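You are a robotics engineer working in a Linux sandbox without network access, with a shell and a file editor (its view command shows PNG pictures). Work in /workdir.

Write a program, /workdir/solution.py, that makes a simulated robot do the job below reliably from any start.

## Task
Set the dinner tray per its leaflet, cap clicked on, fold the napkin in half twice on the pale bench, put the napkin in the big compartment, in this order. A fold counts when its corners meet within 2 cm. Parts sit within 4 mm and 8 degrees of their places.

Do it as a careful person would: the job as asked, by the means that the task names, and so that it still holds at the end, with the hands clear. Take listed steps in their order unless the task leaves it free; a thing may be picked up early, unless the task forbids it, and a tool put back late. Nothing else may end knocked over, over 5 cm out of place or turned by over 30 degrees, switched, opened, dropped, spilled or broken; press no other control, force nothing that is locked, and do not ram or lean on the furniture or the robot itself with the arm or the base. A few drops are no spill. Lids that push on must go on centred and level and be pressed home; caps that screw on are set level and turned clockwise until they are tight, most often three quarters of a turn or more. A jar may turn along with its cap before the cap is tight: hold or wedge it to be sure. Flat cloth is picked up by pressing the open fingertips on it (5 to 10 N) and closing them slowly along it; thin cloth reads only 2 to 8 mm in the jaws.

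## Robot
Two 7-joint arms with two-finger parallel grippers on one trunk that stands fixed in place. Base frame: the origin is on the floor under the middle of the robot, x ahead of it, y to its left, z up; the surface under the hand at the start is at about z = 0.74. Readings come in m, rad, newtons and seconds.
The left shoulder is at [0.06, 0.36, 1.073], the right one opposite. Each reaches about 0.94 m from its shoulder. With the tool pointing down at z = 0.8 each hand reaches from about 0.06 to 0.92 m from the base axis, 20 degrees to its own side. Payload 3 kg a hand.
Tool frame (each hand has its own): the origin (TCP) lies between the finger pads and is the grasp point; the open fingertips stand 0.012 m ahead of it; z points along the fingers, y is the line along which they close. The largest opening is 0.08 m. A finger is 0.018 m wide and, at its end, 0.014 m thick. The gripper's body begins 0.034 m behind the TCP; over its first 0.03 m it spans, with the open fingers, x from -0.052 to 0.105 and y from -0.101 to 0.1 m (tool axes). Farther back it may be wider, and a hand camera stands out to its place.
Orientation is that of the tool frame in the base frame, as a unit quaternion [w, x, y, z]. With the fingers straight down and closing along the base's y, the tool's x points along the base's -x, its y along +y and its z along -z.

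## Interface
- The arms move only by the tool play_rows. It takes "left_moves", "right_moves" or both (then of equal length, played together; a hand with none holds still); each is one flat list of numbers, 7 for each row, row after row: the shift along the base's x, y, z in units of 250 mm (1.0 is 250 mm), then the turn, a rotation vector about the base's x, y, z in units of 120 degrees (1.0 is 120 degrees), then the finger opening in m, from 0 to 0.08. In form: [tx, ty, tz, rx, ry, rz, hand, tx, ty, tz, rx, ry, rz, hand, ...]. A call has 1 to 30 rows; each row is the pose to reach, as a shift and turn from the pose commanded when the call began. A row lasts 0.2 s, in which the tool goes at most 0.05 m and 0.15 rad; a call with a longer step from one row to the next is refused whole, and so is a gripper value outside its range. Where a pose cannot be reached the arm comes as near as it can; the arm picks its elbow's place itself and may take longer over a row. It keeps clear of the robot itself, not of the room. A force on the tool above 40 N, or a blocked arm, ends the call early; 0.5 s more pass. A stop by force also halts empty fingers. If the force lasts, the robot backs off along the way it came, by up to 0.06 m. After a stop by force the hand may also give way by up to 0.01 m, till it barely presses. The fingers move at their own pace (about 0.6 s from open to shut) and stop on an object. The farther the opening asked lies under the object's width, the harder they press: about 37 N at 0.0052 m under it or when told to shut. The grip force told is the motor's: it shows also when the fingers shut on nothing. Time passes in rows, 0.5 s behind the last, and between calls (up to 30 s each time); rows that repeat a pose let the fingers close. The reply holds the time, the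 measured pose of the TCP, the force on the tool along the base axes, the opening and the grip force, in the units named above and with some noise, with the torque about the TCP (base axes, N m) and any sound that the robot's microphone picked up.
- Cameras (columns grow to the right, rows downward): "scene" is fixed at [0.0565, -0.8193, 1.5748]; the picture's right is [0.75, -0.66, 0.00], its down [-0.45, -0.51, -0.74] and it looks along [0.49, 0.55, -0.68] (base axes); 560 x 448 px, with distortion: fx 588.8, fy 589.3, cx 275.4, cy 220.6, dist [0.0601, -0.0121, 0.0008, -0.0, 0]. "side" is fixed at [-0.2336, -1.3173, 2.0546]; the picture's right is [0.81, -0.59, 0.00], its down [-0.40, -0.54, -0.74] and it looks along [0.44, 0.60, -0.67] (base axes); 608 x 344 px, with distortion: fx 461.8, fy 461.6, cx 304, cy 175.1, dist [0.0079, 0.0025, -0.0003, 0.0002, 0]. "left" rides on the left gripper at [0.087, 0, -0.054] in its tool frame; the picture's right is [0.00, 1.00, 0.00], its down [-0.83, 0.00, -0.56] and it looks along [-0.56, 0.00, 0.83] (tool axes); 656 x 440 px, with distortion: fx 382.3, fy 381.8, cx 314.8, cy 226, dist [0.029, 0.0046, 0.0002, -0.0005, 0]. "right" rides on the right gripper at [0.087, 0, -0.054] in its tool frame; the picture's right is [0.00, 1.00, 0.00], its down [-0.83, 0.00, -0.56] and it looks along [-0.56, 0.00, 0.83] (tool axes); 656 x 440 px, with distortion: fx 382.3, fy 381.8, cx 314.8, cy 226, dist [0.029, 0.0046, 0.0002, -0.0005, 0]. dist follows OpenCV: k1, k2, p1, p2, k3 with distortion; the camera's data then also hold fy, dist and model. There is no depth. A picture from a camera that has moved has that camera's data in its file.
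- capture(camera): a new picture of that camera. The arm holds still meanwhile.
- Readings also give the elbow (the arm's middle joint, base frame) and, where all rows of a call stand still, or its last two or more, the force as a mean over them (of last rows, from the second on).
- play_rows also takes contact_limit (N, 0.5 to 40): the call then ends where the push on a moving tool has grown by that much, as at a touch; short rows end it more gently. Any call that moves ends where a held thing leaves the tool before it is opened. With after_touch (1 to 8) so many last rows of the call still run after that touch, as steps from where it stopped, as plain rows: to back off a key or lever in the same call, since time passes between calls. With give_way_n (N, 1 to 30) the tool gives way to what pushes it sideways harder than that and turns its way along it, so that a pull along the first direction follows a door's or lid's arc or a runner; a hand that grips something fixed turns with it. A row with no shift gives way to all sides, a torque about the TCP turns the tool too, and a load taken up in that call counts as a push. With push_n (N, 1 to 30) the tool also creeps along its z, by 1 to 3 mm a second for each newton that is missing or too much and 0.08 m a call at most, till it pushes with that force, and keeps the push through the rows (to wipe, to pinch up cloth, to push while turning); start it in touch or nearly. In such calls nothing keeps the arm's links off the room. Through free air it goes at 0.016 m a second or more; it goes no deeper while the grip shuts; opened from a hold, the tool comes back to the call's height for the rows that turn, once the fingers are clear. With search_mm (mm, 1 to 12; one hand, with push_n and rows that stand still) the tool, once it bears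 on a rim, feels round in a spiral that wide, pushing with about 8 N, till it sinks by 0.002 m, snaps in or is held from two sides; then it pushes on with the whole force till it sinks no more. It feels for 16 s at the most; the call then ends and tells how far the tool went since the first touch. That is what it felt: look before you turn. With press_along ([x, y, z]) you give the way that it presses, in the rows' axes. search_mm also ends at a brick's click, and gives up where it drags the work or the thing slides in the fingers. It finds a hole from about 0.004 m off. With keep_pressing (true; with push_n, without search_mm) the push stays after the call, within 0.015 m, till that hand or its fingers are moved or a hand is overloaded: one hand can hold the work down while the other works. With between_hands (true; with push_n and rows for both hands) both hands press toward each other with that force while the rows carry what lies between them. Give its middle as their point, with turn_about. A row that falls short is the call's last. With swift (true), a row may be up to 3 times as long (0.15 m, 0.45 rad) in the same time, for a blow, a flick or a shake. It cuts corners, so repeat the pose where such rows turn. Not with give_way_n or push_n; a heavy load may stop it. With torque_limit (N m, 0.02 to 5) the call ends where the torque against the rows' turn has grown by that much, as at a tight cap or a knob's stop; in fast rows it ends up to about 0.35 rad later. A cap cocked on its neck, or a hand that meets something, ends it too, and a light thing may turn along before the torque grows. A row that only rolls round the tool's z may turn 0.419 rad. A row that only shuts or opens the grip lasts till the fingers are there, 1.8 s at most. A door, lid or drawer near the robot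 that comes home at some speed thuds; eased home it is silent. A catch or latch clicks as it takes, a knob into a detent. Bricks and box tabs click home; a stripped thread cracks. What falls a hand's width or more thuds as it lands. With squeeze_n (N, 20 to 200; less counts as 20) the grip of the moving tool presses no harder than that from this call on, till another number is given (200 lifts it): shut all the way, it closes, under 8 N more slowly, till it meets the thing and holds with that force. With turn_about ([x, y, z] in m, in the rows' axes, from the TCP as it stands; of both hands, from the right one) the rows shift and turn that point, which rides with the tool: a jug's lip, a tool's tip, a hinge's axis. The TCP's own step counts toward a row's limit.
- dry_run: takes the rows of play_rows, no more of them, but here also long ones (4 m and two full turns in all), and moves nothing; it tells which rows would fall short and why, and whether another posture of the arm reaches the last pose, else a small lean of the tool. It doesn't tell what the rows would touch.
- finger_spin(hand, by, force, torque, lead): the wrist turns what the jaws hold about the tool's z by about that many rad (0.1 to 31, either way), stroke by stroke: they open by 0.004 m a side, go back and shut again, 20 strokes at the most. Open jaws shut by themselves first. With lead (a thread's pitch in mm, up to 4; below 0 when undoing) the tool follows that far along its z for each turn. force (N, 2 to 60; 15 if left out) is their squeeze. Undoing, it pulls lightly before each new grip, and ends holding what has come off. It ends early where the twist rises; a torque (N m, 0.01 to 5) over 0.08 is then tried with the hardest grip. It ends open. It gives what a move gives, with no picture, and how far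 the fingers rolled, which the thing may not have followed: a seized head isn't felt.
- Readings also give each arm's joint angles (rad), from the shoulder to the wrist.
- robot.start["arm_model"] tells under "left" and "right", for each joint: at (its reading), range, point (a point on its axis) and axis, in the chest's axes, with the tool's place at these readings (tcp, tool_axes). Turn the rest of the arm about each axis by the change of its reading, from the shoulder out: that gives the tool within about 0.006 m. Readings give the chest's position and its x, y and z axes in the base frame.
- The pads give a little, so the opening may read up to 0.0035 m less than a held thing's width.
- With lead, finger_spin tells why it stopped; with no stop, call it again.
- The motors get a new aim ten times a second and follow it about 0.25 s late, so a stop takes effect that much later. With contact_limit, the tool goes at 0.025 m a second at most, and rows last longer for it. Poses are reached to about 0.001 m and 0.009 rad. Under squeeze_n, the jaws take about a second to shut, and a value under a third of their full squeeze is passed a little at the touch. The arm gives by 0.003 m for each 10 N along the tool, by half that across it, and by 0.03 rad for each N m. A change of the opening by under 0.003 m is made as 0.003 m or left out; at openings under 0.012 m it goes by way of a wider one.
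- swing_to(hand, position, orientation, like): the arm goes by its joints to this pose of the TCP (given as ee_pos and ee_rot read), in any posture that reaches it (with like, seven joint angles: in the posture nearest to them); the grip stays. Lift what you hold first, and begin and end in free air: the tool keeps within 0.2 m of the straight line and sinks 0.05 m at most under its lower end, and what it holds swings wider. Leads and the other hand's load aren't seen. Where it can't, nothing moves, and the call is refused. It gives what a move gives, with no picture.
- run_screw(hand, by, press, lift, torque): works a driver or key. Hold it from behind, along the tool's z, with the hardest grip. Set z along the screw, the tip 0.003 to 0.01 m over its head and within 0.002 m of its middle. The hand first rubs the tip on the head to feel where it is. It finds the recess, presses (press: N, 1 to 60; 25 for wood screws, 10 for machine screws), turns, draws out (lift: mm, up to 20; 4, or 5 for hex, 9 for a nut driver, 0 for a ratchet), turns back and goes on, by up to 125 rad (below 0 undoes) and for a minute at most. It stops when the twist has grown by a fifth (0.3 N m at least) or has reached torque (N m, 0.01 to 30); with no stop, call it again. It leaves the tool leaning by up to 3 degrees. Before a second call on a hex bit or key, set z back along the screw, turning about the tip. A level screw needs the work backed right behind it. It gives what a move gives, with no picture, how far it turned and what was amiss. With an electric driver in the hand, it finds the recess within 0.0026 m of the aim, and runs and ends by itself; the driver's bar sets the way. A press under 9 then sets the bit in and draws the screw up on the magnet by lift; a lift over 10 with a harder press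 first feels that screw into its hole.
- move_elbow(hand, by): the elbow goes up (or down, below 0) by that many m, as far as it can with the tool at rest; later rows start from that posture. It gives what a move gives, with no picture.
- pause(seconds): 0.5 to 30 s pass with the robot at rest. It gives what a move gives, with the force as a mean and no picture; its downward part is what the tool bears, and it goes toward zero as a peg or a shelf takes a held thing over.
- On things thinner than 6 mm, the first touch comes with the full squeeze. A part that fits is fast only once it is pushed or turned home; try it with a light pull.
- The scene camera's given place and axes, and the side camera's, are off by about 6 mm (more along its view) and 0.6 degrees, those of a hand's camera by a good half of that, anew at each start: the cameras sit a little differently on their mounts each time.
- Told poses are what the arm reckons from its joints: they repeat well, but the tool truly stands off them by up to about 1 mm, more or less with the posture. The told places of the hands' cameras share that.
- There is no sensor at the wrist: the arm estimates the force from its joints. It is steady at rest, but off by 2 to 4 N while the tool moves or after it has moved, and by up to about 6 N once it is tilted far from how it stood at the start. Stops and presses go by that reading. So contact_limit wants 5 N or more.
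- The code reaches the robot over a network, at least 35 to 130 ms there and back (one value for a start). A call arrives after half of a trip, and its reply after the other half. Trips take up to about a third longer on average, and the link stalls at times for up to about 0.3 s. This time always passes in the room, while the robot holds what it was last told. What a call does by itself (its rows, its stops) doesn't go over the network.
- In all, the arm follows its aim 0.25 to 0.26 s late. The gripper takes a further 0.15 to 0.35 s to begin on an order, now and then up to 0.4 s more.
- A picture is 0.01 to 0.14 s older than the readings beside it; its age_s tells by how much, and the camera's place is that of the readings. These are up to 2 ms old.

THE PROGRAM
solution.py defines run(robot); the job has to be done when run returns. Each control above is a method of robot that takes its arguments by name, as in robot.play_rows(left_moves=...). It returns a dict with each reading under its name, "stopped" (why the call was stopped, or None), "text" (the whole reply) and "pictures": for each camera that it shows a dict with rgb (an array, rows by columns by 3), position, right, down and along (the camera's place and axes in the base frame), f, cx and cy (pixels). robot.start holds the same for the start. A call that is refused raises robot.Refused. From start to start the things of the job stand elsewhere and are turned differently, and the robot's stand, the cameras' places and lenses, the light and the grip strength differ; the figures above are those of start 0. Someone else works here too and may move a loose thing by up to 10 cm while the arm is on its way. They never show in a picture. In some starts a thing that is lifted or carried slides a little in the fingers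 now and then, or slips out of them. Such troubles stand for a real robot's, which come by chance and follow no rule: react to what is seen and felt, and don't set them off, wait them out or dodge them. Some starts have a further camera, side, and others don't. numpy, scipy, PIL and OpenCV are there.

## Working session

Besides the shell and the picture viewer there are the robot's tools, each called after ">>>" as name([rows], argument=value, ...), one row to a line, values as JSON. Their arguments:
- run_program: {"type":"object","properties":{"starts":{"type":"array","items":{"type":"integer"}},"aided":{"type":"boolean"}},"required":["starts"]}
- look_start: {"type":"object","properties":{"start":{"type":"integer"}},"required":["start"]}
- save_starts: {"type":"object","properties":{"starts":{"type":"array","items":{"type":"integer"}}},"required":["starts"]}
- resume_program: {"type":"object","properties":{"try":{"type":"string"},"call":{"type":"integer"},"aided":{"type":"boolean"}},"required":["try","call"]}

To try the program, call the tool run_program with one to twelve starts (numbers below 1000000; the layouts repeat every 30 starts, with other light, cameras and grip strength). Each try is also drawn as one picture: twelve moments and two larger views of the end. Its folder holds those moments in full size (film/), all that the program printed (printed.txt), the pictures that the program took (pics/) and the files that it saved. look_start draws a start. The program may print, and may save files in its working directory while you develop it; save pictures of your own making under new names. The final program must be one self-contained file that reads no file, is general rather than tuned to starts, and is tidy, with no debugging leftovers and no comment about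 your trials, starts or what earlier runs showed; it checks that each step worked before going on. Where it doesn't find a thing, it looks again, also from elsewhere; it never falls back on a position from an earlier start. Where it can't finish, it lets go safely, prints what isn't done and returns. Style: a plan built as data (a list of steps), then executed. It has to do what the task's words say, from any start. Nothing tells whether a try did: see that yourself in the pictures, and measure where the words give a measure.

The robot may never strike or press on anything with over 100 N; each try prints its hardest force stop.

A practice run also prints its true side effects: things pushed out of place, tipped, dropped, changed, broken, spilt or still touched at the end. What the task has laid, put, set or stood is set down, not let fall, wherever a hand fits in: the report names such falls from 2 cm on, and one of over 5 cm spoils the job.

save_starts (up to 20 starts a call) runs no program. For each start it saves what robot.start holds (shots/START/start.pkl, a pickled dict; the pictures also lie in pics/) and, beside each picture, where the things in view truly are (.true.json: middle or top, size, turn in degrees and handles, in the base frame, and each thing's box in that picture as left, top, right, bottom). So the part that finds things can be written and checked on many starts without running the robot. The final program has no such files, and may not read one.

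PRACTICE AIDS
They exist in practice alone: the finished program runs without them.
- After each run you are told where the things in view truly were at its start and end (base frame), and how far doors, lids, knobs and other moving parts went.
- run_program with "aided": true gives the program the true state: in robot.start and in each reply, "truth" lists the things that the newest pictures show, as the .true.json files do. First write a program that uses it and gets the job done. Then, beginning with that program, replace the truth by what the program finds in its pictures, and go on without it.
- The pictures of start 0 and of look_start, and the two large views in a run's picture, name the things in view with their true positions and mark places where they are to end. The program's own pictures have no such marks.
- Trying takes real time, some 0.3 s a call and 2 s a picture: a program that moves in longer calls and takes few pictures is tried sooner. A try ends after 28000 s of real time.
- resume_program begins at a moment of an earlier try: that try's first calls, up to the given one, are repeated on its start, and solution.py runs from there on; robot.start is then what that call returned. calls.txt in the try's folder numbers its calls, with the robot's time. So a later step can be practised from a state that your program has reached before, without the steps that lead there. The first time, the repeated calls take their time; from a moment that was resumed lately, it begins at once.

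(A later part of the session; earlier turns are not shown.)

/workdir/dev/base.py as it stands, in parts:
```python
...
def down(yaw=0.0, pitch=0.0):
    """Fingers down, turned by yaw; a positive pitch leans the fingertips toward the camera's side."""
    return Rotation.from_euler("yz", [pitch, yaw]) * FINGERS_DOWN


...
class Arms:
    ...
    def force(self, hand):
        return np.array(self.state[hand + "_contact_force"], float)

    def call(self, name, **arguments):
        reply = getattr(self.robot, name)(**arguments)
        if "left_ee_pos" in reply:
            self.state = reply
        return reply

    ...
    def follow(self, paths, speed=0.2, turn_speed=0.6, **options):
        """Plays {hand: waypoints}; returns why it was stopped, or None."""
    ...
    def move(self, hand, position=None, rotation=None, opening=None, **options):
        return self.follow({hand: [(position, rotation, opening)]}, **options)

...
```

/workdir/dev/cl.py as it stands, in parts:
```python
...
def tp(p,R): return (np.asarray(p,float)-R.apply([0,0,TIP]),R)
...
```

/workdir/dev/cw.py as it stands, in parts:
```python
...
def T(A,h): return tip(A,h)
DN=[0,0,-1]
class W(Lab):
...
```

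```bash
cd /workdir; cat dev/cw.py; cat solution.py; cat tools/*.sh; ls runs
```

```text
from cl import *
class Abort(Exception): pass
def T(A,h): return tip(A,h)
DN=[0,0,-1]
class W(Lab):
    def go(s,*seq,**k):
        why=super().go(*seq,**k)
        if why: raise Abort(why)
    def grab(s,spots,op,push=11,need=0.0016,tries=2,top=0.7415):
        A=s.A
        A.follow({h:[tp(at(xy,0.80),R)+(op,),tp(at(xy,0.765),R)] for h,(xy,R) in spots.items()})
        todo=dict(spots)
        for k in range(tries):
            A.follow({h:[tp(at(xy,top+0.004),R)] for h,(xy,R) in todo.items()},speed=0.06)
            A.follow({h:[(None,None,op)]*5 for h in todo},push_n=push,press_along=DN)
            f0=[A.force(h)[2] for h in todo]
            why=A.follow({h:[(None,None,0)]*2 for h in todo},push_n=push,press_along=DN)
            f1=[A.force(h)[2] for h in todo]
            A.follow({h:[(A.pos(h)+[0,0,0.010],)] for h in todo},speed=0.06)
            print('GRIP',why,f0,f1,[(h,A.opening(h),A.state[h+'_grasp_force']) for h in todo])
            todo={h:v for h,v in todo.items() if not need<=A.opening(h)<0.012}
            if not todo: return
            if k<tries-1: A.follow({h:[(None,None,op),tp(at(xy,0.765),R)] for h,(xy,R) in todo.items()})
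        raise Abort('pinch')
    def unpinch(s,hands,op,push=5):
        A=s.A
        A.follow({h:[(None,)]*4 for h in hands},push_n=push,press_along=DN)
        A.follow({h:[(None,None,g) for g in np.r_[np.arange(0.014,op,0.007),op,op]] for h in hands},push_n=push,press_along=DN)
        A.follow({h:[(A.pos(h)+[0,0,0.02],),(A.pos(h)+[0,0,0.12],)] for h in hands},speed=0.1)
    def held(s): print('T held',[(s.A.opening(h),s.A.state[h+'_grasp_force']) for h in HANDS])
def duo(m,a,w,yl,yr,pl=0,pr=0):
    """hands on a line at angle a (right->left); yaws given for a=90deg"""
    e=at(heading(a),0)*w/2; m=np.array(m,float)
    return {'left':tp(m+e,down(a-D(90)+D(yl),D(pl))),'right':tp(m-e,down(a-D(90)+D(yr),D(pr)))}
def tray(L,only=None):
    A=L.A; robot=L.robot; h='right'; vb=robot.verbose; robot.verbose=False
    A.follow({'left':[([0.45,0.45,1.08],down(0))],h:[look_pose([0.48,0.05],0.30,D(40),D(20))]})
    T0=np.array([0.521,-0.525])+(0.05 if start_no()%30==20 else 0)
    Wl={'cup':T0+[-0.093,0.075],'dish':T0+[-0.093,0],'flask':T0+[-0.093,-0.075]}
    jobs=[('tea cup',0.055,0.08,90,Wl['cup'],0.745,90),('dipping dish',0.0265,0.08,50,Wl['dish'],0.745,90),('tea cup lid',0.030,0.04,30,Wl['cup'],0.811,0),
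      ('vinegar flask',0.043,0.07,45,Wl['flask'],0.745,90),('flask cap',0.015,0.06,45,Wl['flask'],0.803,90)]
    for name,gz,op,yaw,goal,gfoot,yaw2 in jobs[:4]:
        A.move(h,*look_pose([0.48,0.05],0.30,D(40),D(20)),op); robot.capture(camera=h); t=robot.thing(name)
        p=at(t['centre'],t['foot_top_z'][0]+gz)
        A.move(h,p+[0,0,0.09],down(D(yaw)),op); A.move(h,p,speed=0.1)
        A.follow({h:[(None,None,0)]*2},squeeze_n=40)
        q=at(goal,gfoot+gz); z=0.865+gz
        A.follow({h:[(at(p,z),),(at(q,z),down(D(yaw2))),(q+[0,0,0.02],)]})
        A.move(h,q-[0,0,0.005],speed=0.025,contact_limit=6)
        A.follow({h:[(None,None,min(op,A.opening(h)+0.015)),(A.pos(h)+[0,0,0.1],)]},squeeze_n=200)
    robot.verbose=vb; print('T tray done at call',robot.n)
def spread(L,x0=0.63,y=-0.215):
    A=L.A
    A.follow({'left':[([0.55,0.5,1.05],down(D(-45)))],'right':[([0.5,0.0,1.0],down(D(45)),0.04)]})
    C=L.cap('left','heap')
    c1=C[1,:2]+0.014
    L.grab({'right':(c1,down(D(45)))},0.04)
    end=c1+(0.035,-0.145)
    A.follow({'right':[(A.pos('right')+[0,0,0.012],),(at(end,0.775),),(at(end,0.76),)]},speed=0.12)
    L.unpinch(['right'],0.04)
    A.follow({'right':[([0.5,-0.15,0.95],)],'left':[look_pose([0.66,0.22],0.36,D(-45),D(25))+(0.08,)]})
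    C=L.cap('left','drawn')
    def spot(i,j,sg):
        u=unit(C[j,:2]-C[i,:2]); n=sg*np.array([-u[1],u[0]])
        return C[i,:2]+0.014*(u+n),down(math.atan2(*(u+n)[::-1]))
    L.grab({'left':spot(0,1,1),'right':spot(1,0,-1)},0.04)
    mid=(T(A,'left')+T(A,'right'))/2; d=T(A,'left')-T(A,'right'); a0=math.atan2(d[1],d[0]); w0=np.linalg.norm(d); print('w0',w0)
    P=lambda x,y,z,a=D(90),w=0.266,yl=-45,yr=45: duo([x,y,z],a,w,yl,yr)
    L.go(P(*mid[:2],0.79,a0,w0),P(*mid[:2],0.91,a0),P(0.56,0.12,1.07,(a0+D(90))/2),P(0.5,-0.05,1.07),P(0.5,y,1.07),P(x0,y,1.06),speed=0.15)
    L.held(); L.cap('scene','hangA')
    L.go(P(x0,y,1.025),P(0.40,y,0.82,yr=0),P(0.355,y,0.79,yr=0),speed=0.1)
    letgo(L,HANDS,0.04)
    return L.top('laid',(0.5,y),0.38)
def fold1(L,C,op=0.04,bite=0.03,side=0.012,w=None,x0=0.575,y=-0.215):
    A=L.A
    far=np.argsort(-C[:,0])[:2]; l,r=sorted(far,key=lambda i:-C[i,1]); fl,fr=3-l,3-r
    u=unit(C[l,:2]-C[r,:2]); n=-np.array([u[1],-u[0]]); a0=math.atan2(u[1],u[0]); R=down(a0-D(180))
    sp={'left':(C[l,:2]-side*u+(bite-op/2)*n,R),'right':(C[r,:2]+side*u+(bite-op/2)*n,R)}
    A.follow({h:[tp(at(p,0.92),R)+(op,)] for h,(p,R) in sp.items()})
    L.grab(sp,op)
    mid=(T(A,'left')+T(A,'right'))/2; w0=np.linalg.norm(T(A,'left')-T(A,'right')); print('w0',w0)
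    w=w or 0.318-2*side
    P=lambda x,y,z,a=D(90),w=w: duo([x,y,z],a,w,-90,-90)
    L.go(P(*mid[:2],0.77,a0,w0),P(0.50,y,0.88),P(0.50,y,1.07),P(x0,y,1.07),speed=0.15)
    L.held(); L.cap('scene','hang1')
    L.go(P(x0,y,1.035),P(x0-0.19,y,0.86),speed=0.1)
    L.go(P(x0-0.16,y,0.88),P(x0-0.09,y,0.815),speed=0.1)
    L.cap('left'); C=L.cap('right','before1')
    u=unit(C[fl,:2]-C[fr,:2]); n=-np.array([u[1],-u[0]]); a=math.atan2(u[1],u[0]); m=(C[fl,:2]+C[fr,:2])/2+0.002*n
    L.go(P(*m,0.75,a),speed=0.08)
    L.cap('right','down1'); print('tips',T(A,'left'),T(A,'right'))
    letgo(L,HANDS,op)
    return L.top('fold1',(0.47,y))
def fold2(L,C,op=0.055,bite=0.045,side=0.012,x0=0.41,y=-0.19):
    A=L.A; O=L.O
    l=np.argsort(-C[:,1])[:2]; free=[i for i in range(4) if i not in l]
    far=C[l,:2].mean(0); near=O[np.argmax(-O[:,0]+O[:,1]),:2]
    e=unit(far-near); n=np.array([e[1],-e[0]]); a=math.atan2(e[1],e[0]); ic=bite-op/2
    pn=near+side*e+ic*n; pf=far-side*e+ic*n; w=np.linalg.norm(pf-pn); m=(pn+pf)/2; print('w2',w,near,far)
    Q=lambda x,y,z,a=D(90),w=w,p=-15: duo([x,y,z],a,w,-90,90,p,p)
    L.go(Q(0.52,-0.08,0.95,D(90),0.4),Q(0.52,m[1],0.88,(a+D(90))/2,0.24),Q(m[0],m[1],0.82,a,0.16))
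    sp={'left':(pf,down(a-D(180),D(-15))),'right':(pn,down(a,D(-15)))}
    L.grab(sp,op,need=0.0027,top=0.744,tries=1)
    L.cap('left','pinched2')
    L.go(Q(*m,0.80,a),speed=0.1); L.cap('left','lifted2'); L.cap('right'); L.held()
    L.go(Q(m[0],m[1]-0.02,0.90,a,p=-22),Q(m[0],m[1]-0.04,1.06,a+D(20),p=-22),Q(m[0],m[1]-0.07,1.06,D(60),p=-22),Q(x0,y,1.06),speed=0.12)
    L.held(); L.cap('scene','hang2')
    L.go(Q(x0,y,1.02),Q(x0+0.18,y,0.855),speed=0.1)
    L.go(Q(x0+0.15,y,0.87),Q(x0+0.09,y,0.815),speed=0.1)
    L.cap('left'); C=L.cap('right','before2')
    t=C[free,:2].mean(0)+[0.003,-(side+w/2)]
    L.go(Q(*t,0.755),speed=0.08)
    L.cap('right','down2'); print('tips',T(A,'left'),T(A,'right'))
    letgo(L,HANDS,op)
    L.go(Q(0.5,-0.1,1.0,D(90),0.5))
    return L.top('fold2',(0.48,-0.22),0.3)
def variant():
    try: v=int(open('/workdir/variant').read())
    except Exception: v=0
    open('/workdir/variant','w').write(str(v+1)); return v
def mid2(L,C,op=0.07,side=0.012,push=12,x0=0.40,y=-0.2,stagger=False):
    A=L.A; O=L.O
    l=np.argsort(-C[:,1])[:2]; free=[i for i in range(4) if i not in l]
    far=C[:,:2].mean(0); u=unit(C[l,:2].mean(0)-C[free,:2].mean(0)); e=np.array([u[1],-u[0]]); a=math.atan2(e[1],e[0])
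    nearO=O[np.argsort(O[:,0])[:2],:2].mean(0); width=(far-nearO)@e
    pf=far-side*e; pn=far-(width-side)*e; w=np.linalg.norm(pf-pn); m=(pn+pf)/2; print('w2',w,pn,pf)
    Q=lambda x,y,z,a=D(90),w=w,p=-15: duo([x,y,z],a,w,-90,90,p,p)
    L.go(Q(0.52,-0.12,0.95,D(90),0.4),Q(0.53,m[1]+0.03,0.88,(a+D(90))/2,0.24),Q(m[0],m[1],0.82,a,0.15))
    sp={'left':(pf,down(a-D(180),D(-15))),'right':(pn,down(a,D(-15)))}
    L.grab(sp,op,push=push,need=0.002,top=0.744,tries=1)
    L.cap('left','pinched2'); L.cap('right')
    L.go(Q(*m,0.80,a),speed=0.08); L.cap('left','lifted2'); L.cap('right'); L.held()
    L.go(Q(*m,0.89,a,p=-18),speed=0.08)
    L.go(Q(m[0],m[1]+0.02,0.90,D(60),p=-18),Q(x0,y,0.89),speed=0.1)
    L.held(); L.cap('scene','hang2')
    L.go(Q(x0+0.01,y,0.865),Q(x0+0.14,y,0.765),Q(x0+0.16,y,0.75),speed=0.08)
    L.cap('right','down2'); print('tips',T(A,'left'),T(A,'right'))
    L.go({h:(None,None,0.025) for h in HANDS},Q(x0+0.20,y,0.755),Q(x0+0.20,y,0.85),speed=0.08)
    L.go(Q(0.5,-0.1,1.0,D(90),0.5))
    return L.top('fold2',(0.48,-0.22),0.3)
def lay(L,Q,p0,d,half,op,tag,drag=0.03):
    """Q(x,y,z) -> poses; lay along d from p0"""
    A=L.A; h=half-op/2; S=lambda t,z: Q(*(np.array(p0)+t*np.array(d)),z)
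    L.go(S(0,0.74+h+0.03),speed=0.1); L.held(); L.cap('scene','hang'+tag)
    L.go(S(0.005,0.74+h+0.005),S(h+drag-0.015,0.765),S(h+drag,0.75),speed=0.08)
    L.cap('right','down'+tag)
    L.go({h:(None,None,0.025) for h in HANDS},S(h+drag+op/2,0.755),S(h+drag+op/2,0.85),speed=0.08)
def foldY(L,C,op=0.05,side=0.014,push=12):
    A=L.A
    far=np.argsort(-C[:,0])[:2]; near=[3-i for i in far]
    pf=C[far,:2].mean(0); pn=C[near,:2].mean(0); e=unit(pf-pn); a=math.atan2(-e[1],-e[0])%(2*math.pi)
    pf=pf-side*e; pn=pn+(side+0.004)*e; m=(pf+pn)/2; w=np.linalg.norm(pf-pn); print('w1',w,pn,pf)
    Q=lambda x,y,z,a=D(180),w=w: duo([x,y,z],a,w,-90,-90)
    L.go({'left':tp([0.42,0.05,0.92],down(0))+(op,),'right':tp([0.58,-0.3,0.92],down(0))+(op,)},Q(*m,0.82,a))
    L.grab({'left':(pn,down(a-D(180))),'right':(pf,down(a-D(180)))},op,push=push)
    L.go(Q(*m,0.80,a),Q(m[0],m[1]+0.05,0.905,a),speed=0.1)
    lay(L,lambda x,y,z:Q(x,y,z,w=min(w+0.006,0.292)),(0.475,-0.09),(0,-1),0.16,op,'1')
    return L.top('fold1',(0.48,-0.2),0.36)
def foldS(L,C,op=0.07,side=0.013,push=12):
    A=L.A; O=L.O
    far=np.argsort(-C[:,0])[:2]; near=[i for i in range(4) if i not in far]
    pl=C[:,:2].mean(0); e=unit(C[far,:2].mean(0)-C[near,:2].mean(0)); u=np.array([-e[1],e[0]]); a=math.atan2(u[1],u[0])
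    width=(pl-O[np.argsort(O[:,1])[:2],:2].mean(0))@u
    pr=pl-(width-side)*u; pl=pl-(side+0.003)*u; m=(pl+pr)/2; w=np.linalg.norm(pl-pr); print('w2',w,pl,pr)
    Q=lambda x,y,z,a=D(90),w=w: duo([x,y,z],a,w,-90,90,-5,-5)
    L.go(tuple(v+(op,) for v in Q(*m,0.9,a,0.3).values()) and {h:v+(op,) for h,v in Q(*m,0.9,a,0.3).items()},Q(*m,0.82,a))
    L.grab({'left':(pl,down(a-D(180),D(-5))),'right':(pr,down(a,D(-5)))},op,push=push,need=0.002,top=0.744,tries=1)
    L.cap('left','pinched2'); L.cap('right')
    L.go(Q(*m,0.80,a),Q(m[0]-0.03,m[1],0.895,a),speed=0.1)
    lay(L,Q,(0.40,-0.2),(1,0),0.16,op,'2')
    L.go(Q(0.5,-0.1,1.0,D(90),0.5))
    return L.top('fold2',(0.48,-0.22),0.3)
def shut(L,hands,op,push,step=0.004):
    A=L.A
    why=A.follow({h:[(None,None,g) for g in np.r_[[op]*6,np.arange(op-step,0.0119,-step),0,0]] for h in hands},push_n=push,press_along=DN)
    print('GRIP',why,[A.force(h)[2] for h in hands],[(h,A.opening(h),A.state[h+'_grasp_force'],A.state[h+'_joint angles'][5]) for h in hands])
    if why: raise Abort(why)
def foldS2(L,C,op=0.07,side=0.013,push=12,stagger=None,step=0.004,lean=-12):
    A=L.A; O=L.O
    far=np.argsort(-C[:,0])[:2]; near=[i for i in range(4) if i not in far]
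    pl=C[:,:2].mean(0); e=unit(C[far,:2].mean(0)-C[near,:2].mean(0)); u=np.array([-e[1],e[0]]); a=math.atan2(u[1],u[0])
    width=(pl-O[np.argsort(O[:,1])[:2],:2].mean(0))@u
    pr=pl-(width-side)*u; pl=pl-(side+0.003)*u; m=(pl+pr)/2; w=np.linalg.norm(pl-pr); print('w2',w,pl,pr)
    Q=lambda x,y,z,a=D(90),w=w: duo([x,y,z],a,w,-90,90,lean,lean)
    L.go({h:v+(op,) for h,v in Q(*m,0.9,a,0.3).items()}); A.call('move_elbow',hand='right',by=-0.1)
    L.go(Q(*m,0.82,a),Q(*m,0.765,a))
    if stagger:
        L.go({'right':Q(*m,0.748,a)['right']},speed=0.06); shut(L,['right'],op,push,step)
        L.go({'right':(A.pos('right')+[0,0,stagger[0]],)},speed=0.06); L.cap('left','half')
        L.go({'left':Q(*m,0.748,a)['left']},speed=0.06); shut(L,['left'],op,stagger[1],step)
    else:
        L.go(Q(*m,0.748,a),speed=0.06); shut(L,HANDS,op,push,step)
    L.cap('left','pinched2')
    L.go(Q(*m,0.80,a),Q(m[0]-0.03,m[1],0.895,a),speed=0.1)
    lay(L,Q,(0.41,-0.2),(1,0),0.16,op,'2')
    L.go(Q(0.5,-0.1,1.0,D(90),0.5))
    return L.top('fold2',(0.48,-0.22),0.3)
import sys; sys.path.insert(0,'/workdir/dev')
from cw import *
def run(robot):
    L=W(robot); v=variant()
    try:
        C=L.cap('right','s')
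        C=foldS2(L,C,**[dict(),dict(stagger=(0.02,6)),dict(op=0.05,push=15),dict(op=0.05,stagger=(0.035,8))][v])
        print('T fold2 at call',L.robot.n)
    except Abort as e: print('WHY abort',e)
#!/bin/bash
sed 's/stops so far.*//; s/ rt=[0-9.]*//; s/play_rows //; s/{} //' /workdir/runs/$1/log.txt | grep -v " capture " | cut -c1-${2:-260}
#!/bin/bash
# nap.sh from-regex dirs...
f=$1; shift
for d in "$@"; do echo == $d; sed -n "/$f/,\$p" runs/$d/log.txt | grep -E "^NAP|^GRIP|^WHY|^w|^tips|^T " | grep -v "NAP  " | sed 's/array//g; s/np.float64//g; s/0\.\([0-9]\)/.\1/g; s/, /,/g; s/the force on the tool passed its limit at 40 N (the readings are from after the stop); the commanded pose is now the measured one/40N/; s/[()]//g' | cut -c1-220; done
#!/bin/bash
# pics.sh out cols scale filter dirs...
o=$1;c=$2;s=$3;f=$4;shift 4
python3 /workdir/tools/montage.py /workdir/view/$o.png $c $s $(for d in "$@"; do ls /workdir/runs/$d/pics/*.png | grep -v /000_ | grep -E "$f"; done)
003_start0
004_start0
005_start0
005_start1
005_start2
005_start3
006_start3
006_start4
006_start5
006_start7
006_start8
006_start9
007_start27
007_start3
007_start9
008_start3
009_start0
010_start0
010_start10
010_start2
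010_start20
010_start7
010_start9
011_start3
012_start3
013_start3
014_start0
014_start1
014_start2
014_start3
015_start1
016_start3
017_start3
018_start0
018_start1
018_start3
018_start4
019_start3
020_start0
020_start1
020_start3
020_start4
021_start0
021_start1
021_start3
021_start4
022_start3
023_start0
023_start1
023_start3
023_start4
024_start4
025_start4
026_start4
027_start4
028_start4
029_start4
030_start4
031_start4
```

View /workdir/start0/pics/000_scene.png

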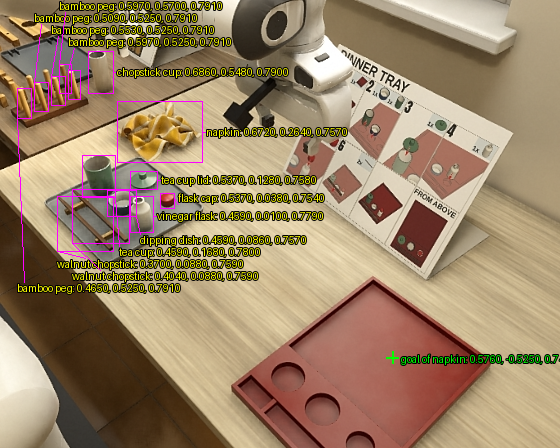

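```bash
cd /workdir; ls runs/025_start4 runs/025_start4/pics runs/028_start4/pics; tools/pics.sh out 3 0.7 . 025_start4 2>&1 | tail -1; cat tools/montage.py; cat runs/028_start4/log.txt | cut -c1-330
```

```text
runs/025_start4:
calls.txt
film
film.png
log.txt
pics
printed.txt
solution.py

runs/025_start4/pics:
078_right.json
078_right.png
079_right.json
079_right.png
090_scene.json
090_scene.png
092_right.json
092_right.png
097_right.json
097_right.png
106_left.json
106_left.png
107_right.json
107_right.png

runs/028_start4/pics:
100_right.json
100_right.png
101_right.json
101_right.png
107_left.json
107_left.png
110_scene.json
110_scene.png
112_right.json
112_right.png
117_right.json
117_right.png
import sys,cv2,numpy as np
def montage(files,out,cols=3,scale=1.0,labels=None):
    ims=[]
    for i,f in enumerate(files):
        im=cv2.imread(f) if isinstance(f,str) else f
        if im is None: continue
        if scale!=1: im=cv2.resize(im,None,fx=scale,fy=scale,interpolation=cv2.INTER_AREA if scale<1 else cv2.INTER_CUBIC)
        im=im.copy()
        lab=labels[i] if labels else (f if isinstance(f,str) else str(i))
        cv2.putText(im,lab[-40:],(4,14),0,0.45,(0,0,0),3);cv2.putText(im,lab[-40:],(4,14),0,0.45,(0,255,255),1)
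        ims.append(im)
    h=max(i.shape[0] for i in ims);w=max(i.shape[1] for i in ims)
    rows=(len(ims)+cols-1)//cols
    M=np.zeros((rows*h,cols*w,3),np.uint8)
    for k,im in enumerate(ims):
        r,c=divmod(k,cols);M[r*h:r*h+im.shape[0],c*w:c*w+im.shape[1]]=im
    cv2.imwrite(out,M)
if __name__=='__main__':
    montage(sys.argv[4:],sys.argv[1],int(sys.argv[2]),float(sys.argv[3]))
  #1 capture {'camera': 'right'} rt=1.0
NAP s ([[0.314, -0.112, 0.741], [0.321, -0.12, 0.741], [0.638, -0.118, 0.741], [0.633, -0.112, 0.742]], 0.756, 0.51) d03 319 d12 317 d01 11 d02 324 d13 312 d23 8
w2 0.1235228307698781 [ 0.4766 -0.1315] [ 0.4769 -0.255 ]
  #2 play_rows {} rt=4.4 t=159.4 | l[20] [0.476, -0.1294, 0.777] F[0.2, 0.7, 0.3] o=0.0499 g=0.1 | r[20] [0.4764, -0.2576, 0.7762] F[-0.2, 1.3, 0.4] o=0.0499 g=0.0
  #3 play_rows {} rt=2.6 t=160.5 | l[2] [0.4766, -0.1293, 0.7594] F[1.1, 0.5, 0.3] o=0.0499 g=0.0 | r[2] [0.477, -0.2573, 0.76] F[-0.1, -0.4, -1.3] o=0.0499 g=0.1
  #4 play_rows {'push_n': 18, 'press_along': [0, 0, -1]} rt=7.2 t=162.2 | l[5] [0.4778, -0.1298, 0.7556] F[-2.9, 2.3, 18.5] o=0.0499 g=0.0 | r[5] [0.4785, -0.258, 0.7549] F[1.7, 1.4, 14.6] o=0.0499 g=0.0
  #5 play_rows {'push_n': 18, 'press_along': [0, 0, -1]} rt=11.3 t=165.2 | l[11] [0.4795, -0.1306, 0.756] F[1.1, -0.1, 1.8] o=0.0403 g=0.1 | r[11] [0.4797, -0.2593, 0.7551] F[-0.7, -0.3, -0.1] o=0.0324 g=0.1 || stops so far: 1, the hardest at 40 N / stopped in row 2 (right hand): the force on the tool passed its limit at 40 N (t
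GRIP stopped in row 2 (right hand): the force on the tool passed its limit at 40 N (the readings are from after the stop); the commanded pose is now the measured one [np.float64(18.5), np.float64(14.6)] [np.float64(1.8), np.float64(-0.1)] [('left', 0.0403, 0.1), ('right', 0.0324, 0.1)]
  #6 capture {'camera': 'left'} rt=2.6
NAP pinched2 ([[0.321, -0.112, 0.741], [0.327, -0.119, 0.741], [0.637, -0.119, 0.741], [0.631, -0.113, 0.742]], 0.755, 0.51) d03 310 d12 310 d01 9 d02 316 d13 304 d23 9
  #7 play_rows {} rt=5.1 t=168.3 | l[8] [0.448, -0.1295, 0.9062] F[1.9, 0.1, -0.1] o=0.0 g=31.4 | r[8] [0.4463, -0.2566, 0.9057] F[0.7, 0.3, -0.4] o=0.0 g=33.9 || stops so far: 1, the hardest at 40 N
  #8 play_rows {} rt=1.3 t=169.4 | l[2] [0.4099, -0.1356, 0.9164] F[0.7, -0.8, 0.8] o=0.0 g=30.8 | r[2] [0.4103, -0.2644, 0.9174] F[-0.6, 0.1, 0.9] o=0.0 g=33.2 || stops so far: 1, the hardest at 40 N
T held [(0.0, 30.8), (0.0, 33.2)]
  #9 capture {'camera': 'scene'} rt=1.4
NAP hang2 ([[0.321, -0.112, 0.741], [0.327, -0.119, 0.741], [0.637, -0.119, 0.741], [0.632, -0.113, 0.742]], 0.755, 0.51) d03 311 d12 310 d01 9 d02 316 d13 305 d23 8
  #10 play_rows {} rt=4.3 t=173.5 | l[16] [0.5749, -0.1362, 0.7622] F[0.4, 0.7, 1.4] o=0.0 g=30.9 | r[16] [0.5741, -0.2641, 0.761] F[1.1, 0.7, -0.8] o=0.0 g=33.9 || stops so far: 1, the hardest at 40 N
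  #11 capture {'camera': 'right'} rt=1.6
NAP down2 ([[0.321, -0.112, 0.741], [0.327, -0.119, 0.741], [0.637, -0.119, 0.741], [0.632, -0.113, 0.742]], 0.755, 0.51) d03 311 d12 310 d01 9 d02 316 d13 305 d23 8
  #12 play_rows {} rt=7.3 t=176.5 | l[9] [0.6002, -0.1349, 0.8611] F[0.8, 0.0, -0.7] o=0.0251 g=0.1 | r[9] [0.6006, -0.2645, 0.862] F[1.8, 1.4, -0.4] o=0.0251 g=0.0 || stops so far: 1, the hardest at 40 N
  #13 play_rows {} rt=2.2 t=178.9 | l[9] [0.4993, 0.152, 1.0121] F[1.6, -0.9, 0.7] o=0.0251 g=0.0 | r[9] [0.4996, -0.3526, 1.0116] F[-0.3, 0.7, -1.4] o=0.0251 g=0.0 || stops so far: 1, the hardest at 40 N
  #14 play_rows {} rt=4.4 t=182.6 | r[15] [0.52, -0.2199, 0.9471] F[-1.2, 0.5, -0.2] o=0.08 g=0.1 || stops so far: 1, the hardest at 40 N
  #15 capture {'camera': 'right'} rt=1.3
NAP fold2 ([[0.321, -0.112, 0.741], [0.327, -0.119, 0.741], [0.638, -0.118, 0.741], [0.632, -0.112, 0.742]], 0.755, 0.51) d03 311 d12 311 d01 9 d02 317 d13 305 d23 9
T fold2 at call 15
```

```bash
cd /workdir; for r in 026 027 029; do echo == $r; grep -v "^NAP" runs/${r}_start4/log.txt | grep -v capture | sed 's/ rt=[0-9.]*//; s/play_rows //' | cut -c1-300 | head -16; done; cat runs/029_start4/solution.py
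```

```text
== 026
w2 0.1235228307698781 [ 0.4766 -0.1315] [ 0.4769 -0.255 ]
  #2 {} t=159.4 | l[20] [0.4766, -0.1294, 0.7772] F[0.1, 0.5, 0.3] o=0.0697 g=0.1 | r[20] [0.477, -0.2576, 0.7768] F[0.2, 1.6, 0.7] o=0.0699 g=0.0
  #3 {} t=160.5 | l[2] [0.4766, -0.1288, 0.7597] F[0.8, 0.4, 0.2] o=0.0697 g=0.0 | r[2] [0.4769, -0.2579, 0.7594] F[0.7, 0.5, -1.5] o=0.0699 g=0.1
  #4 {'push_n': 12, 'press_along': [0, 0, -1]} t=162.1 | l[5] [0.4775, -0.1292, 0.7558] F[-0.4, 2.2, 12.2] o=0.0697 g=0.0 | r[5] [0.477, -0.2578, 0.7551] F[2.3, 0.5, 4.0] o=0.0699 g=0.1
  #5 {'push_n': 12, 'press_along': [0, 0, -1]} t=164.9 | l[16] [0.4776, -0.1297, 0.7561] F[0.9, 0.3, 1.3] o=0.0564 g=0.0 | r[16] [0.4776, -0.2584, 0.7551] F[-1.0, 0.8, 0.1] o=0.0554 g=0.4 || stops so far: 1, the hardest at 40 N / stopped in row 3 (right hand): the force on the tool passed its limit 
GRIP stopped in row 3 (right hand): the force on the tool passed its limit at 40 N (the readings are from after the stop); the commanded pose is now the measured one [np.float64(12.2), np.float64(4.0)] [np.float64(1.3), np.float64(0.1)] [('left', 0.0564, 0.0), ('right', 0.0554, 0.4)]
  #7 {} t=167.4 | l[8] [0.4468, -0.1295, 0.9057] F[0.8, 0.3, 0.6] o=0.0 g=33.0 | r[8] [0.4476, -0.2577, 0.9065] F[0.1, 0.2, -0.2] o=0.0 g=30.5 || stops so far: 1, the hardest at 40 N
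  #8 {} t=168.6 | l[2] [0.4108, -0.1351, 0.9074] F[0.8, 0.6, 1.1] o=0.0 g=33.6 | r[2] [0.4099, -0.2638, 0.9068] F[3.1, 0.9, 1.4] o=0.0 g=30.4 || stops so far: 1, the hardest at 40 N
T held [(0.0, 33.6), (0.0, 30.4)]
  #10 {} t=172.4 | l[15] [0.5643, -0.136, 0.762] F[0.5, 0.7, 0.8] o=0.0 g=33.1 | r[15] [0.5652, -0.2644, 0.7617] F[0.6, 0.1, 1.1] o=0.0 g=30.3 || stops so far: 1, the hardest at 40 N
  #12 {} t=175.6 | l[10] [0.5999, -0.1348, 0.861] F[1.0, 0.6, 0.3] o=0.0251 g=0.0 | r[10] [0.6, -0.2648, 0.8613] F[-0.4, 0.4, -0.6] o=0.0251 g=0.1 || stops so far: 1, the hardest at 40 N
  #13 {} t=178.0 | l[9] [0.5002, 0.1516, 1.011] F[1.6, 0.1, 0.1] o=0.0251 g=0.2 | r[9] [0.4999, -0.3526, 1.012] F[2.2, -0.1, -0.5] o=0.0251 g=0.0 || stops so far: 1, the hardest at 40 N
  #14 {} t=181.7 | r[15] [0.5209, -0.2201, 0.9462] F[0.0, -0.1, -1.4] o=0.0796 g=0.1 || stops so far: 1, the hardest at 40 N
T fold2 at call 15
== 027
w2 0.1235228307698781 [ 0.4766 -0.1315] [ 0.4769 -0.255 ]
  #2 {} t=159.4 | l[20] [0.4771, -0.1293, 0.7769] F[0.0, 0.6, 0.2] o=0.0697 g=0.1 | r[20] [0.4769, -0.2576, 0.7766] F[0.4, 1.5, 1.2] o=0.0699 g=0.0
  #3 {} t=160.5 | r[2] [0.4767, -0.258, 0.7593] F[0.7, 1.2, -1.2] o=0.0699 g=0.0
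  #4 {'push_n': 12, 'press_along': [0, 0, -1]} t=162.1 | r[5] [0.4774, -0.2581, 0.7551] F[2.3, 0.0, 4.6] o=0.0699 g=0.8
  #5 {'push_n': 12, 'press_along': [0, 0, -1]} t=163.3 | r[16] [0.4784, -0.2585, 0.7549] F[0.6, 0.5, 6.5] o=0.0655 g=0.1 || stops so far: 1, the hardest at 40 N / stopped in row 1 (right hand): the force on the tool passed its limit at 40 N (the readings are from after the stop); the commanded pose 
GRIP stopped in row 1 (right hand): the force on the tool passed its limit at 40 N (the readings are from after the stop); the commanded pose is now the measured one [np.float64(4.6)] [np.float64(6.5)] [('right', 0.0655, 0.1)]
  #6 {} t=164.8 | r[2] [0.4782, -0.2582, 0.7745] F[-0.3, 0.8, -1.0] o=0.0 g=33.2 || stops so far: 1, the hardest at 40 N
  #8 {} t=166.0 | l[2] [0.4767, -0.1292, 0.7599] F[1.5, 0.5, -0.4] o=0.0697 g=0.0 || stops so far: 1, the hardest at 40 N
  #9 {'push_n': 6, 'press_along': [0, 0, -1]} t=167.6 | l[5] [0.4771, -0.1295, 0.7558] F[0.9, -0.7, 5.8] o=0.0697 g=0.2 || stops so far: 1, the hardest at 40 N
  #10 {'push_n': 6, 'press_along': [0, 0, -1]} t=177.3 | l[16] [0.4777, -0.1296, 0.7576] F[0.9, 1.5, 6.3] o=0.0076 g=21.9 || stops so far: 1, the hardest at 40 N
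GRIP None [np.float64(5.8)] [np.float64(6.3)] [('left', 0.0076, 21.9)]
  #12 {} t=179.7 | l[8] [0.4451, -0.1281, 0.9038] F[0.8, 0.6, -0.7] o=0.0028 g=43.8 | r[8] [0.4473, -0.2579, 0.9068] F[1.7, 1.2, -0.5] o=0.0 g=33.4 || stops so far: 1, the hardest at 40 N
  #13 {} t=180.7 | l[2] [0.411, -0.1353, 0.907] F[1.2, 1.7, -0.7] o=0.0028 g=43.4 | r[2] [0.41, -0.2637, 0.9065] F[-0.9, 0.3, -1.7] o=0.0 g=34.0 || stops so far: 1, the hardest at 40 N
T held [(0.0028, 43.4), (0.0, 34.0)]
  #15 {} t=184.5 | l[15] [0.5649, -0.1358, 0.7657] F[0.4, 0.7, 5.7] o=0.0028 g=42.8 | r[15] [0.5651, -0.2642, 0.7614] F[-0.2, 2.1, -1.0] o=0.0 g=33.4 || stops so far: 1, the hardest at 40 N
  #17 {} t=187.7 | l[10] [0.5987, -0.136, 0.8578] F[0.5, 0.1, 0.0] o=0.0248 g=0.1 | r[10] [0.5993, -0.2644, 0.8619] F[-0.6, -1.7, -1.5] o=0.0251 g=0.0 || stops so far: 1, the hardest at 40 N
== 029
T --- (0.477, -0.255) 90 -12 0 [0.035, 0.417, 0.234, 2.552, 0.7, 0.171, -2.014] [0.261, -0.3339, 1.3288]
T steps [(np.float64(742.3), np.float64(-0.5)), (np.float64(1.9), np.float64(2.2), ''), (np.float64(2.2), np.float64(2.1), ''), (np.float64(5.5), np.float64(5.3), ''), (np.float64(7.8), np.float64(8.0), ''), (np.float64(8.2), np.float64(8.0), '')]
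T push [(np.float64(7.9), ''), (np.float64(10.6), ''), (np.float64(10.5), ''), (np.float64(10.6), '')]
T --- (0.477, -0.255) 0 0 0 [0.606, 0.428, -0.25, 2.557, 0.532, 0.194, -0.152] [0.2391, -0.2611, 1.327]
T steps [(np.float64(740.4), np.float64(3.5)), (np.float64(5.9), np.float64(5.8), ''), (np.float64(5.8), np.float64(5.9), ''), (np.float64(8.8), np.float64(8.9), ''), (np.float64(11.8), np.float64(11.9), ''), (np.float64(11.9), np.float64(11.8), '')]
T push [(np.float64(10.0), ''), (np.float64(10.1), ''), (np.float64(10.1), ''), (np.float64(10.1), '')]
T --- (0.55, -0.255) 90 0 0 [0.314, 0.508, -0.082, 2.347, 0.131, 0.293, -1.45] [0.2759, -0.2972, 1.3089]
T steps [(np.float64(740.6), np.float64(1.0)), (np.float64(1.7), np.float64(2.4), ''), (np.float64(2.5), np.float64(2.5), ''), (np.float64(5.0), np.float64(5.0), ''), (np.float64(7.8), np.float64(7.6), ''), (np.float64(9.6), np.float64(10.0), '')]
T push [(np.float64(9.5), ''), (np.float64(9.5), ''), (np.float64(9.4), ''), (np.float64(9.4), '')]
T --- (0.477, -0.15) 90 -12 0 [0.185, 0.471, 0.283, 2.482, 0.496, 0.14, -1.634] [0.2661, -0.2981, 1.319]
T steps [(np.float64(742.4), np.float64(0.3)), (np.float64(2.4), np.float64(2.4), ''), (np.float64(2.6), np.float64(2.5), ''), (np.float64(5.3), np.float64(5.2), ''), (np.float64(7.1), np.float64(7.4), ''), (np.float64(7.4), np.float64(7.4), '')]
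T push [(np.float64(11.1), ''), (np.float64(8.3), ''), (np.float64(8.5), ''), (np.float64(11.2), '')]
T --- (0.477, -0.255) 90 -12 -0.1 [-1.08, 0.909, 0.977, 2.466, -1.344, 0.529, -0.559] [0.251, -0.573, 1.2311]
T steps [(np.float64(742.5), np.float64(0.9)), (np.float64(3.4), np.float64(3.5), ''), (np.float64(3.4), np.float64(3.4), ''), (np.float64(6.7), np.float64(6.6), ''), (np.float64(9.5), np.float64(9.4), ''), (np.float64(9.5), np.float64(9.4), '')]
T push [(np.float64(9.4), ''), (np.float64(12.2), ''), (np.float64(9.4), ''), (np.float64(12.4), '')]
T --- (0.62, -0.255) 90 0 0 [-0.756, 0.991, 0.929, 2.011, -1.176, 0.81, -0.674] [0.318, -0.5121, 1.204]
import sys; sys.path.insert(0,'/workdir/dev')
from cw import *
def run(robot):
    L=W(robot); A=L.A; L.robot.verbose=False; h='right'
    for xy,yaw,pit,el in [((0.477,-0.255),90,-12,0),((0.477,-0.255),0,0,0),((0.55,-0.255),90,0,0),((0.477,-0.15),90,-12,0),((0.477,-0.255),90,-12,-0.1),((0.62,-0.255),90,0,0)]:
        R=down(D(yaw),D(pit))
        A.follow({h:[tp(at(xy,0.80),R)+(0.06,)]})
        if el: A.call('move_elbow',hand=h,by=el)
        A.follow({h:[tp(at(xy,0.746),R)]})
        print('T ---',xy,yaw,pit,el,A.state['right_joint angles'],A.state['right_elbow'])
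        A.move(h,*tp(at(xy,0.735),R),speed=0.01,contact_limit=6)
        o=[(round(T(A,h)[2]*1000,1),A.force(h)[2])]
        for k in range(5):
            why=A.follow({h:[(A.pos(h)-[0,0,0.0007],)]}); f=A.force(h)[2]
            A.call('pause',seconds=1); o.append((f,A.force(h)[2],'STOP' if why or A.state['stopped'] else ''))
        print('T steps',o)
        A.follow({h:[(A.pos(h)+[0,0,0.01],)]}); A.follow({h:[tp(at(xy,0.744),R)]})
        o=[]
        for k in range(4):
            why=A.follow({h:[(None,)]*4},push_n=10,press_along=DN); o.append((A.force(h)[2],'STOP' if why else ''))
        print('T push',o)
        A.follow({h:[(A.pos(h)+[0,0,0.05],)]})
```

```bash
cd /workdir; python3 -c "
import pickle
s=pickle.load(open('shots/0/start.pkl','rb'))
import json
print(s.keys()); print(json.dumps(s['arm_model']['right']))"; ls tools dev
```

```text
dict_keys(['stopped', 'text', 'time', 'left_ee_pos', 'left_ee_rot', 'left_contact_force', 'left_torque', 'left_opening', 'left_grasp_force', 'left_joint angles', 'left_elbow', 'right_ee_pos', 'right_ee_rot', 'right_contact_force', 'right_torque', 'right_opening', 'right_grasp_force', 'right_joint angles', 'right_elbow', 'chest position', 'chest axes', 'pictures', 'arm_model'])
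{"at": [0.06405, -0.11659, 0.0569, 2.1869, 0.00593, 1.07093, 0.11694], "range": [[-2.86234, 2.86234], [-1.72788, 1.72788], [-2.86234, 2.86234], [0.10472, 3.03687], [-2.86234, 2.86234], [-0.57596, 3.12414], [-3.64774, 2.07694]], "point": [[0.06, -0.36, 0.0], [0.06, -0.36, 0.0], [0.0233, -0.3624, 0.3139], [0.1047, -0.3524, 0.3234], [0.4786, -0.3079, 0.2118], [0.4786, -0.3079, 0.2118], [0.566, -0.2977, 0.1048]], "axis": [[0.0, 0.0, 1.0], [-0.064, 0.9979, 0.0], [-0.116, -0.0074, 0.9932], [-0.1203, 0.9927, -0.0066], [0.8717, 0.1025, -0.4792], [-0.1175, 0.9931, -0.0015], [0.0003, -0.0014, -1.0]], "slides": [false, false, false, false, false, false, false], "tcp": [0.5661, -0.2978, 0.0048], "tool_axes": [[-1.0, -0.0009, -0.0003], [-0.0009, 1.0, -0.0014], [0.0003, -0.0014, -1.0]]}
dev:
__pycache__
base.py
cl.py
cw.py
dbg.py

tools:
log.sh
montage.py
nap.sh
pics.sh
```

```bash
cd /workdir; cat > solution.py <<'EOF'
import sys; sys.path.insert(0,'/workdir/dev')
from cw import *
def run(robot):
    L=W(robot); A=L.A; L.robot.verbose=False
    for h,xy,yaw,pit,el in [('right',(0.477,-0.255),90,-12,0),('right',(0.477,-0.19),90,-12,0),('right',(0.42,-0.135),90,-12,0),('right',(0.58,-0.255),90,-12,0),('right',(0.477,-0.255),90,-25,0),('right',(0.477,-0.255),90,-12,-0.1),('left',(0.477,-0.255),-90,0,0)]:
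        R=down(D(yaw),D(pit))
        if h=='left': A.move('right',[0.5,-0.55,1.05])
        A.follow({h:[tp(at(xy,0.80),R)+(0.06,)]})
        if el: A.call('move_elbow',hand=h,by=el)
        o=[]
        for k in range(3):
            A.follow({h:[tp(at(xy,0.765),R)+(0.06,)]}); A.follow({h:[tp(at(xy,0.748),R)]},speed=0.06)
            why=A.follow({h:[(None,)]*10+[(None,None,0.056),(None,None,0.052),(None,None,0.056),(None,None,0.06)]},push_n=12,press_along=DN); o.append((float(A.force(h)[2]),float(round(T(A,h)[2],4)),why[:17] if why else ''))
        print('T',h,xy,yaw,pit,el,A.state[h+'_joint angles'],o)
        A.follow({h:[(A.pos(h)+[0,0,0.05],)]})
EOF
```

```text
(no output)
```

>>> resume_program(try="025_start4", call=75, aided=true)

```text
start 4: the program ran to its end; ended at 328 s after 79 calls; force stops 1, the hardest at 40 N; side effects: none; picture: runs/032_start4/film.png
truly, at the start (base frame, m): tea cup middle [0.45, 0.169, 0.78], turned -92.0 degrees; dipping dish middle [0.447, 0.087, 0.757], turned -92.0 degrees; vinegar flask middle [0.444, 0.012, 0.779], turned -92.0 degrees; tea cup lid middle [0.526, 0.127, 0.758], turned -92.0 degrees; walnut chopstick middle [0.358, 0.093, 0.759], turned -92.0 degrees; walnut chopstick middle [0.392, 0.091, 0.759], turned -92.0 degrees; flask cap middle [0.523, 0.037, 0.754], turned -92.0 degrees; napkin middle [0.672, 0.264, 0.757], its own corners [[0.613, 0.327, 0.741], [0.594, 0.187, 0.741], [0.751, 0.198, 0.741], [0.734, 0.344, 0.741]], 25% lying open; pale bench top [0.696, -0.25, 0.74], turned -90.0 degrees; big compartment top [0.576, -0.525, 0.745], turned -90.0 degrees; grey prep tray middle [0.45, 0.089, 0.748], turned -92.0 degrees; dinner tray leaflet middle [0.847, -0.306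, 0.873], turned -97.0 degrees; dinner tray middle [0.521, -0.525, 0.748], turned -90.0 degrees; bamboo peg middle [0.509, 0.525, 0.791], turned -90.0 degrees; bamboo peg middle [0.465, 0.525, 0.791], turned -90.0 degrees; bamboo peg middle [0.553, 0.525, 0.791], turned -90.0 degrees
truly, at the end (base frame, m): tea cup middle [0.428, -0.45, 0.781], turned -92.0 degrees; dipping dish middle [0.428, -0.525, 0.758], turned -52.0 degrees; vinegar flask middle [0.429, -0.6, 0.78], turned -47.0 degrees; tea cup lid middle [0.428, -0.45, 0.825], turned -122.0 degrees; walnut chopstick middle [0.358, 0.093, 0.759], turned -92.0 degrees; walnut chopstick middle [0.392, 0.091, 0.759], turned -92.0 degrees; flask cap middle [0.523, 0.037, 0.754], turned -92.0 degrees; napkin middle [0.489, -0.198, 0.742], its own corners [[0.32, -0.131, 0.741], [0.327, -0.136, 0.741], [0.644, -0.123, 0.741], [0.638, -0.118, 0.742]], 50% lying open; pale bench top [0.696, -0.25, 0.74], turned -90.0 degrees; big compartment top [0.576, -0.525, 0.745], turned -90.0 degrees; dinner tray middle [0.521, -0.525, 0.748], turned -90.0 degrees; grey prep tray middle [0.45, 0.089, 0.748], turned -92.0 degrees; dinner tray leaflet middle [0.847, -0.306, 0.873], turned -97.0 degrees
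```

```bash
cd /workdir; cat runs/032_start4/log.txt
```

```text
T right (0.477, -0.255) 90 -12 0 [-0.581, 0.553, 0.583, 2.56, -0.614, 0.145, -1.028] [(10.7, 0.7432, ''), (13.7, 0.7431, ''), (-0.8, 0.7435, 'stopped in row 11')]
T right (0.477, -0.19) 90 -12 0 [-0.38, 0.567, 0.546, 2.513, -0.607, 0.134, -0.876] [(13.0, 0.7435, ''), (13.0, 0.7434, ''), (8.4, 0.7437, '')]
T right (0.42, -0.135) 90 -12 0 [-0.14, 0.511, 0.457, 2.608, -0.607, 0.019, -0.705] [(10.6, 0.7437, ''), (15.1, 0.7437, ''), (6.1, 0.7437, '')]
T right (0.58, -0.255) 90 -12 0 [-0.562, 0.719, 0.623, 2.229, -0.569, 0.358, -1.098] [(11.8, 0.7436, ''), (8.9, 0.7436, ''), (11.4, 0.7433, '')]
T right (0.477, -0.255) 90 -25 0 [-0.892, 0.712, 0.791, 2.58, -0.452, 0.127, -1.328] [(12.8, 0.7451, ''), (11.0, 0.7453, ''), (-0.9, 0.7461, '')]
T right (0.477, -0.255) 90 -12 -0.1 [-1.121, 0.972, 1.009, 2.456, -1.389, 0.586, -0.55] [(11.3, 0.7433, ''), (5.9, 0.7437, ''), (15.7, 0.7435, '')]
T left (0.477, -0.255) -90 0 0 [0.862, 1.065, 0.157, 1.246, -0.18, 0.836, -0.513] [(11.5, 0.7417, ''), (13.1, 0.7418, ''), (11.3, 0.7418, '')]
```

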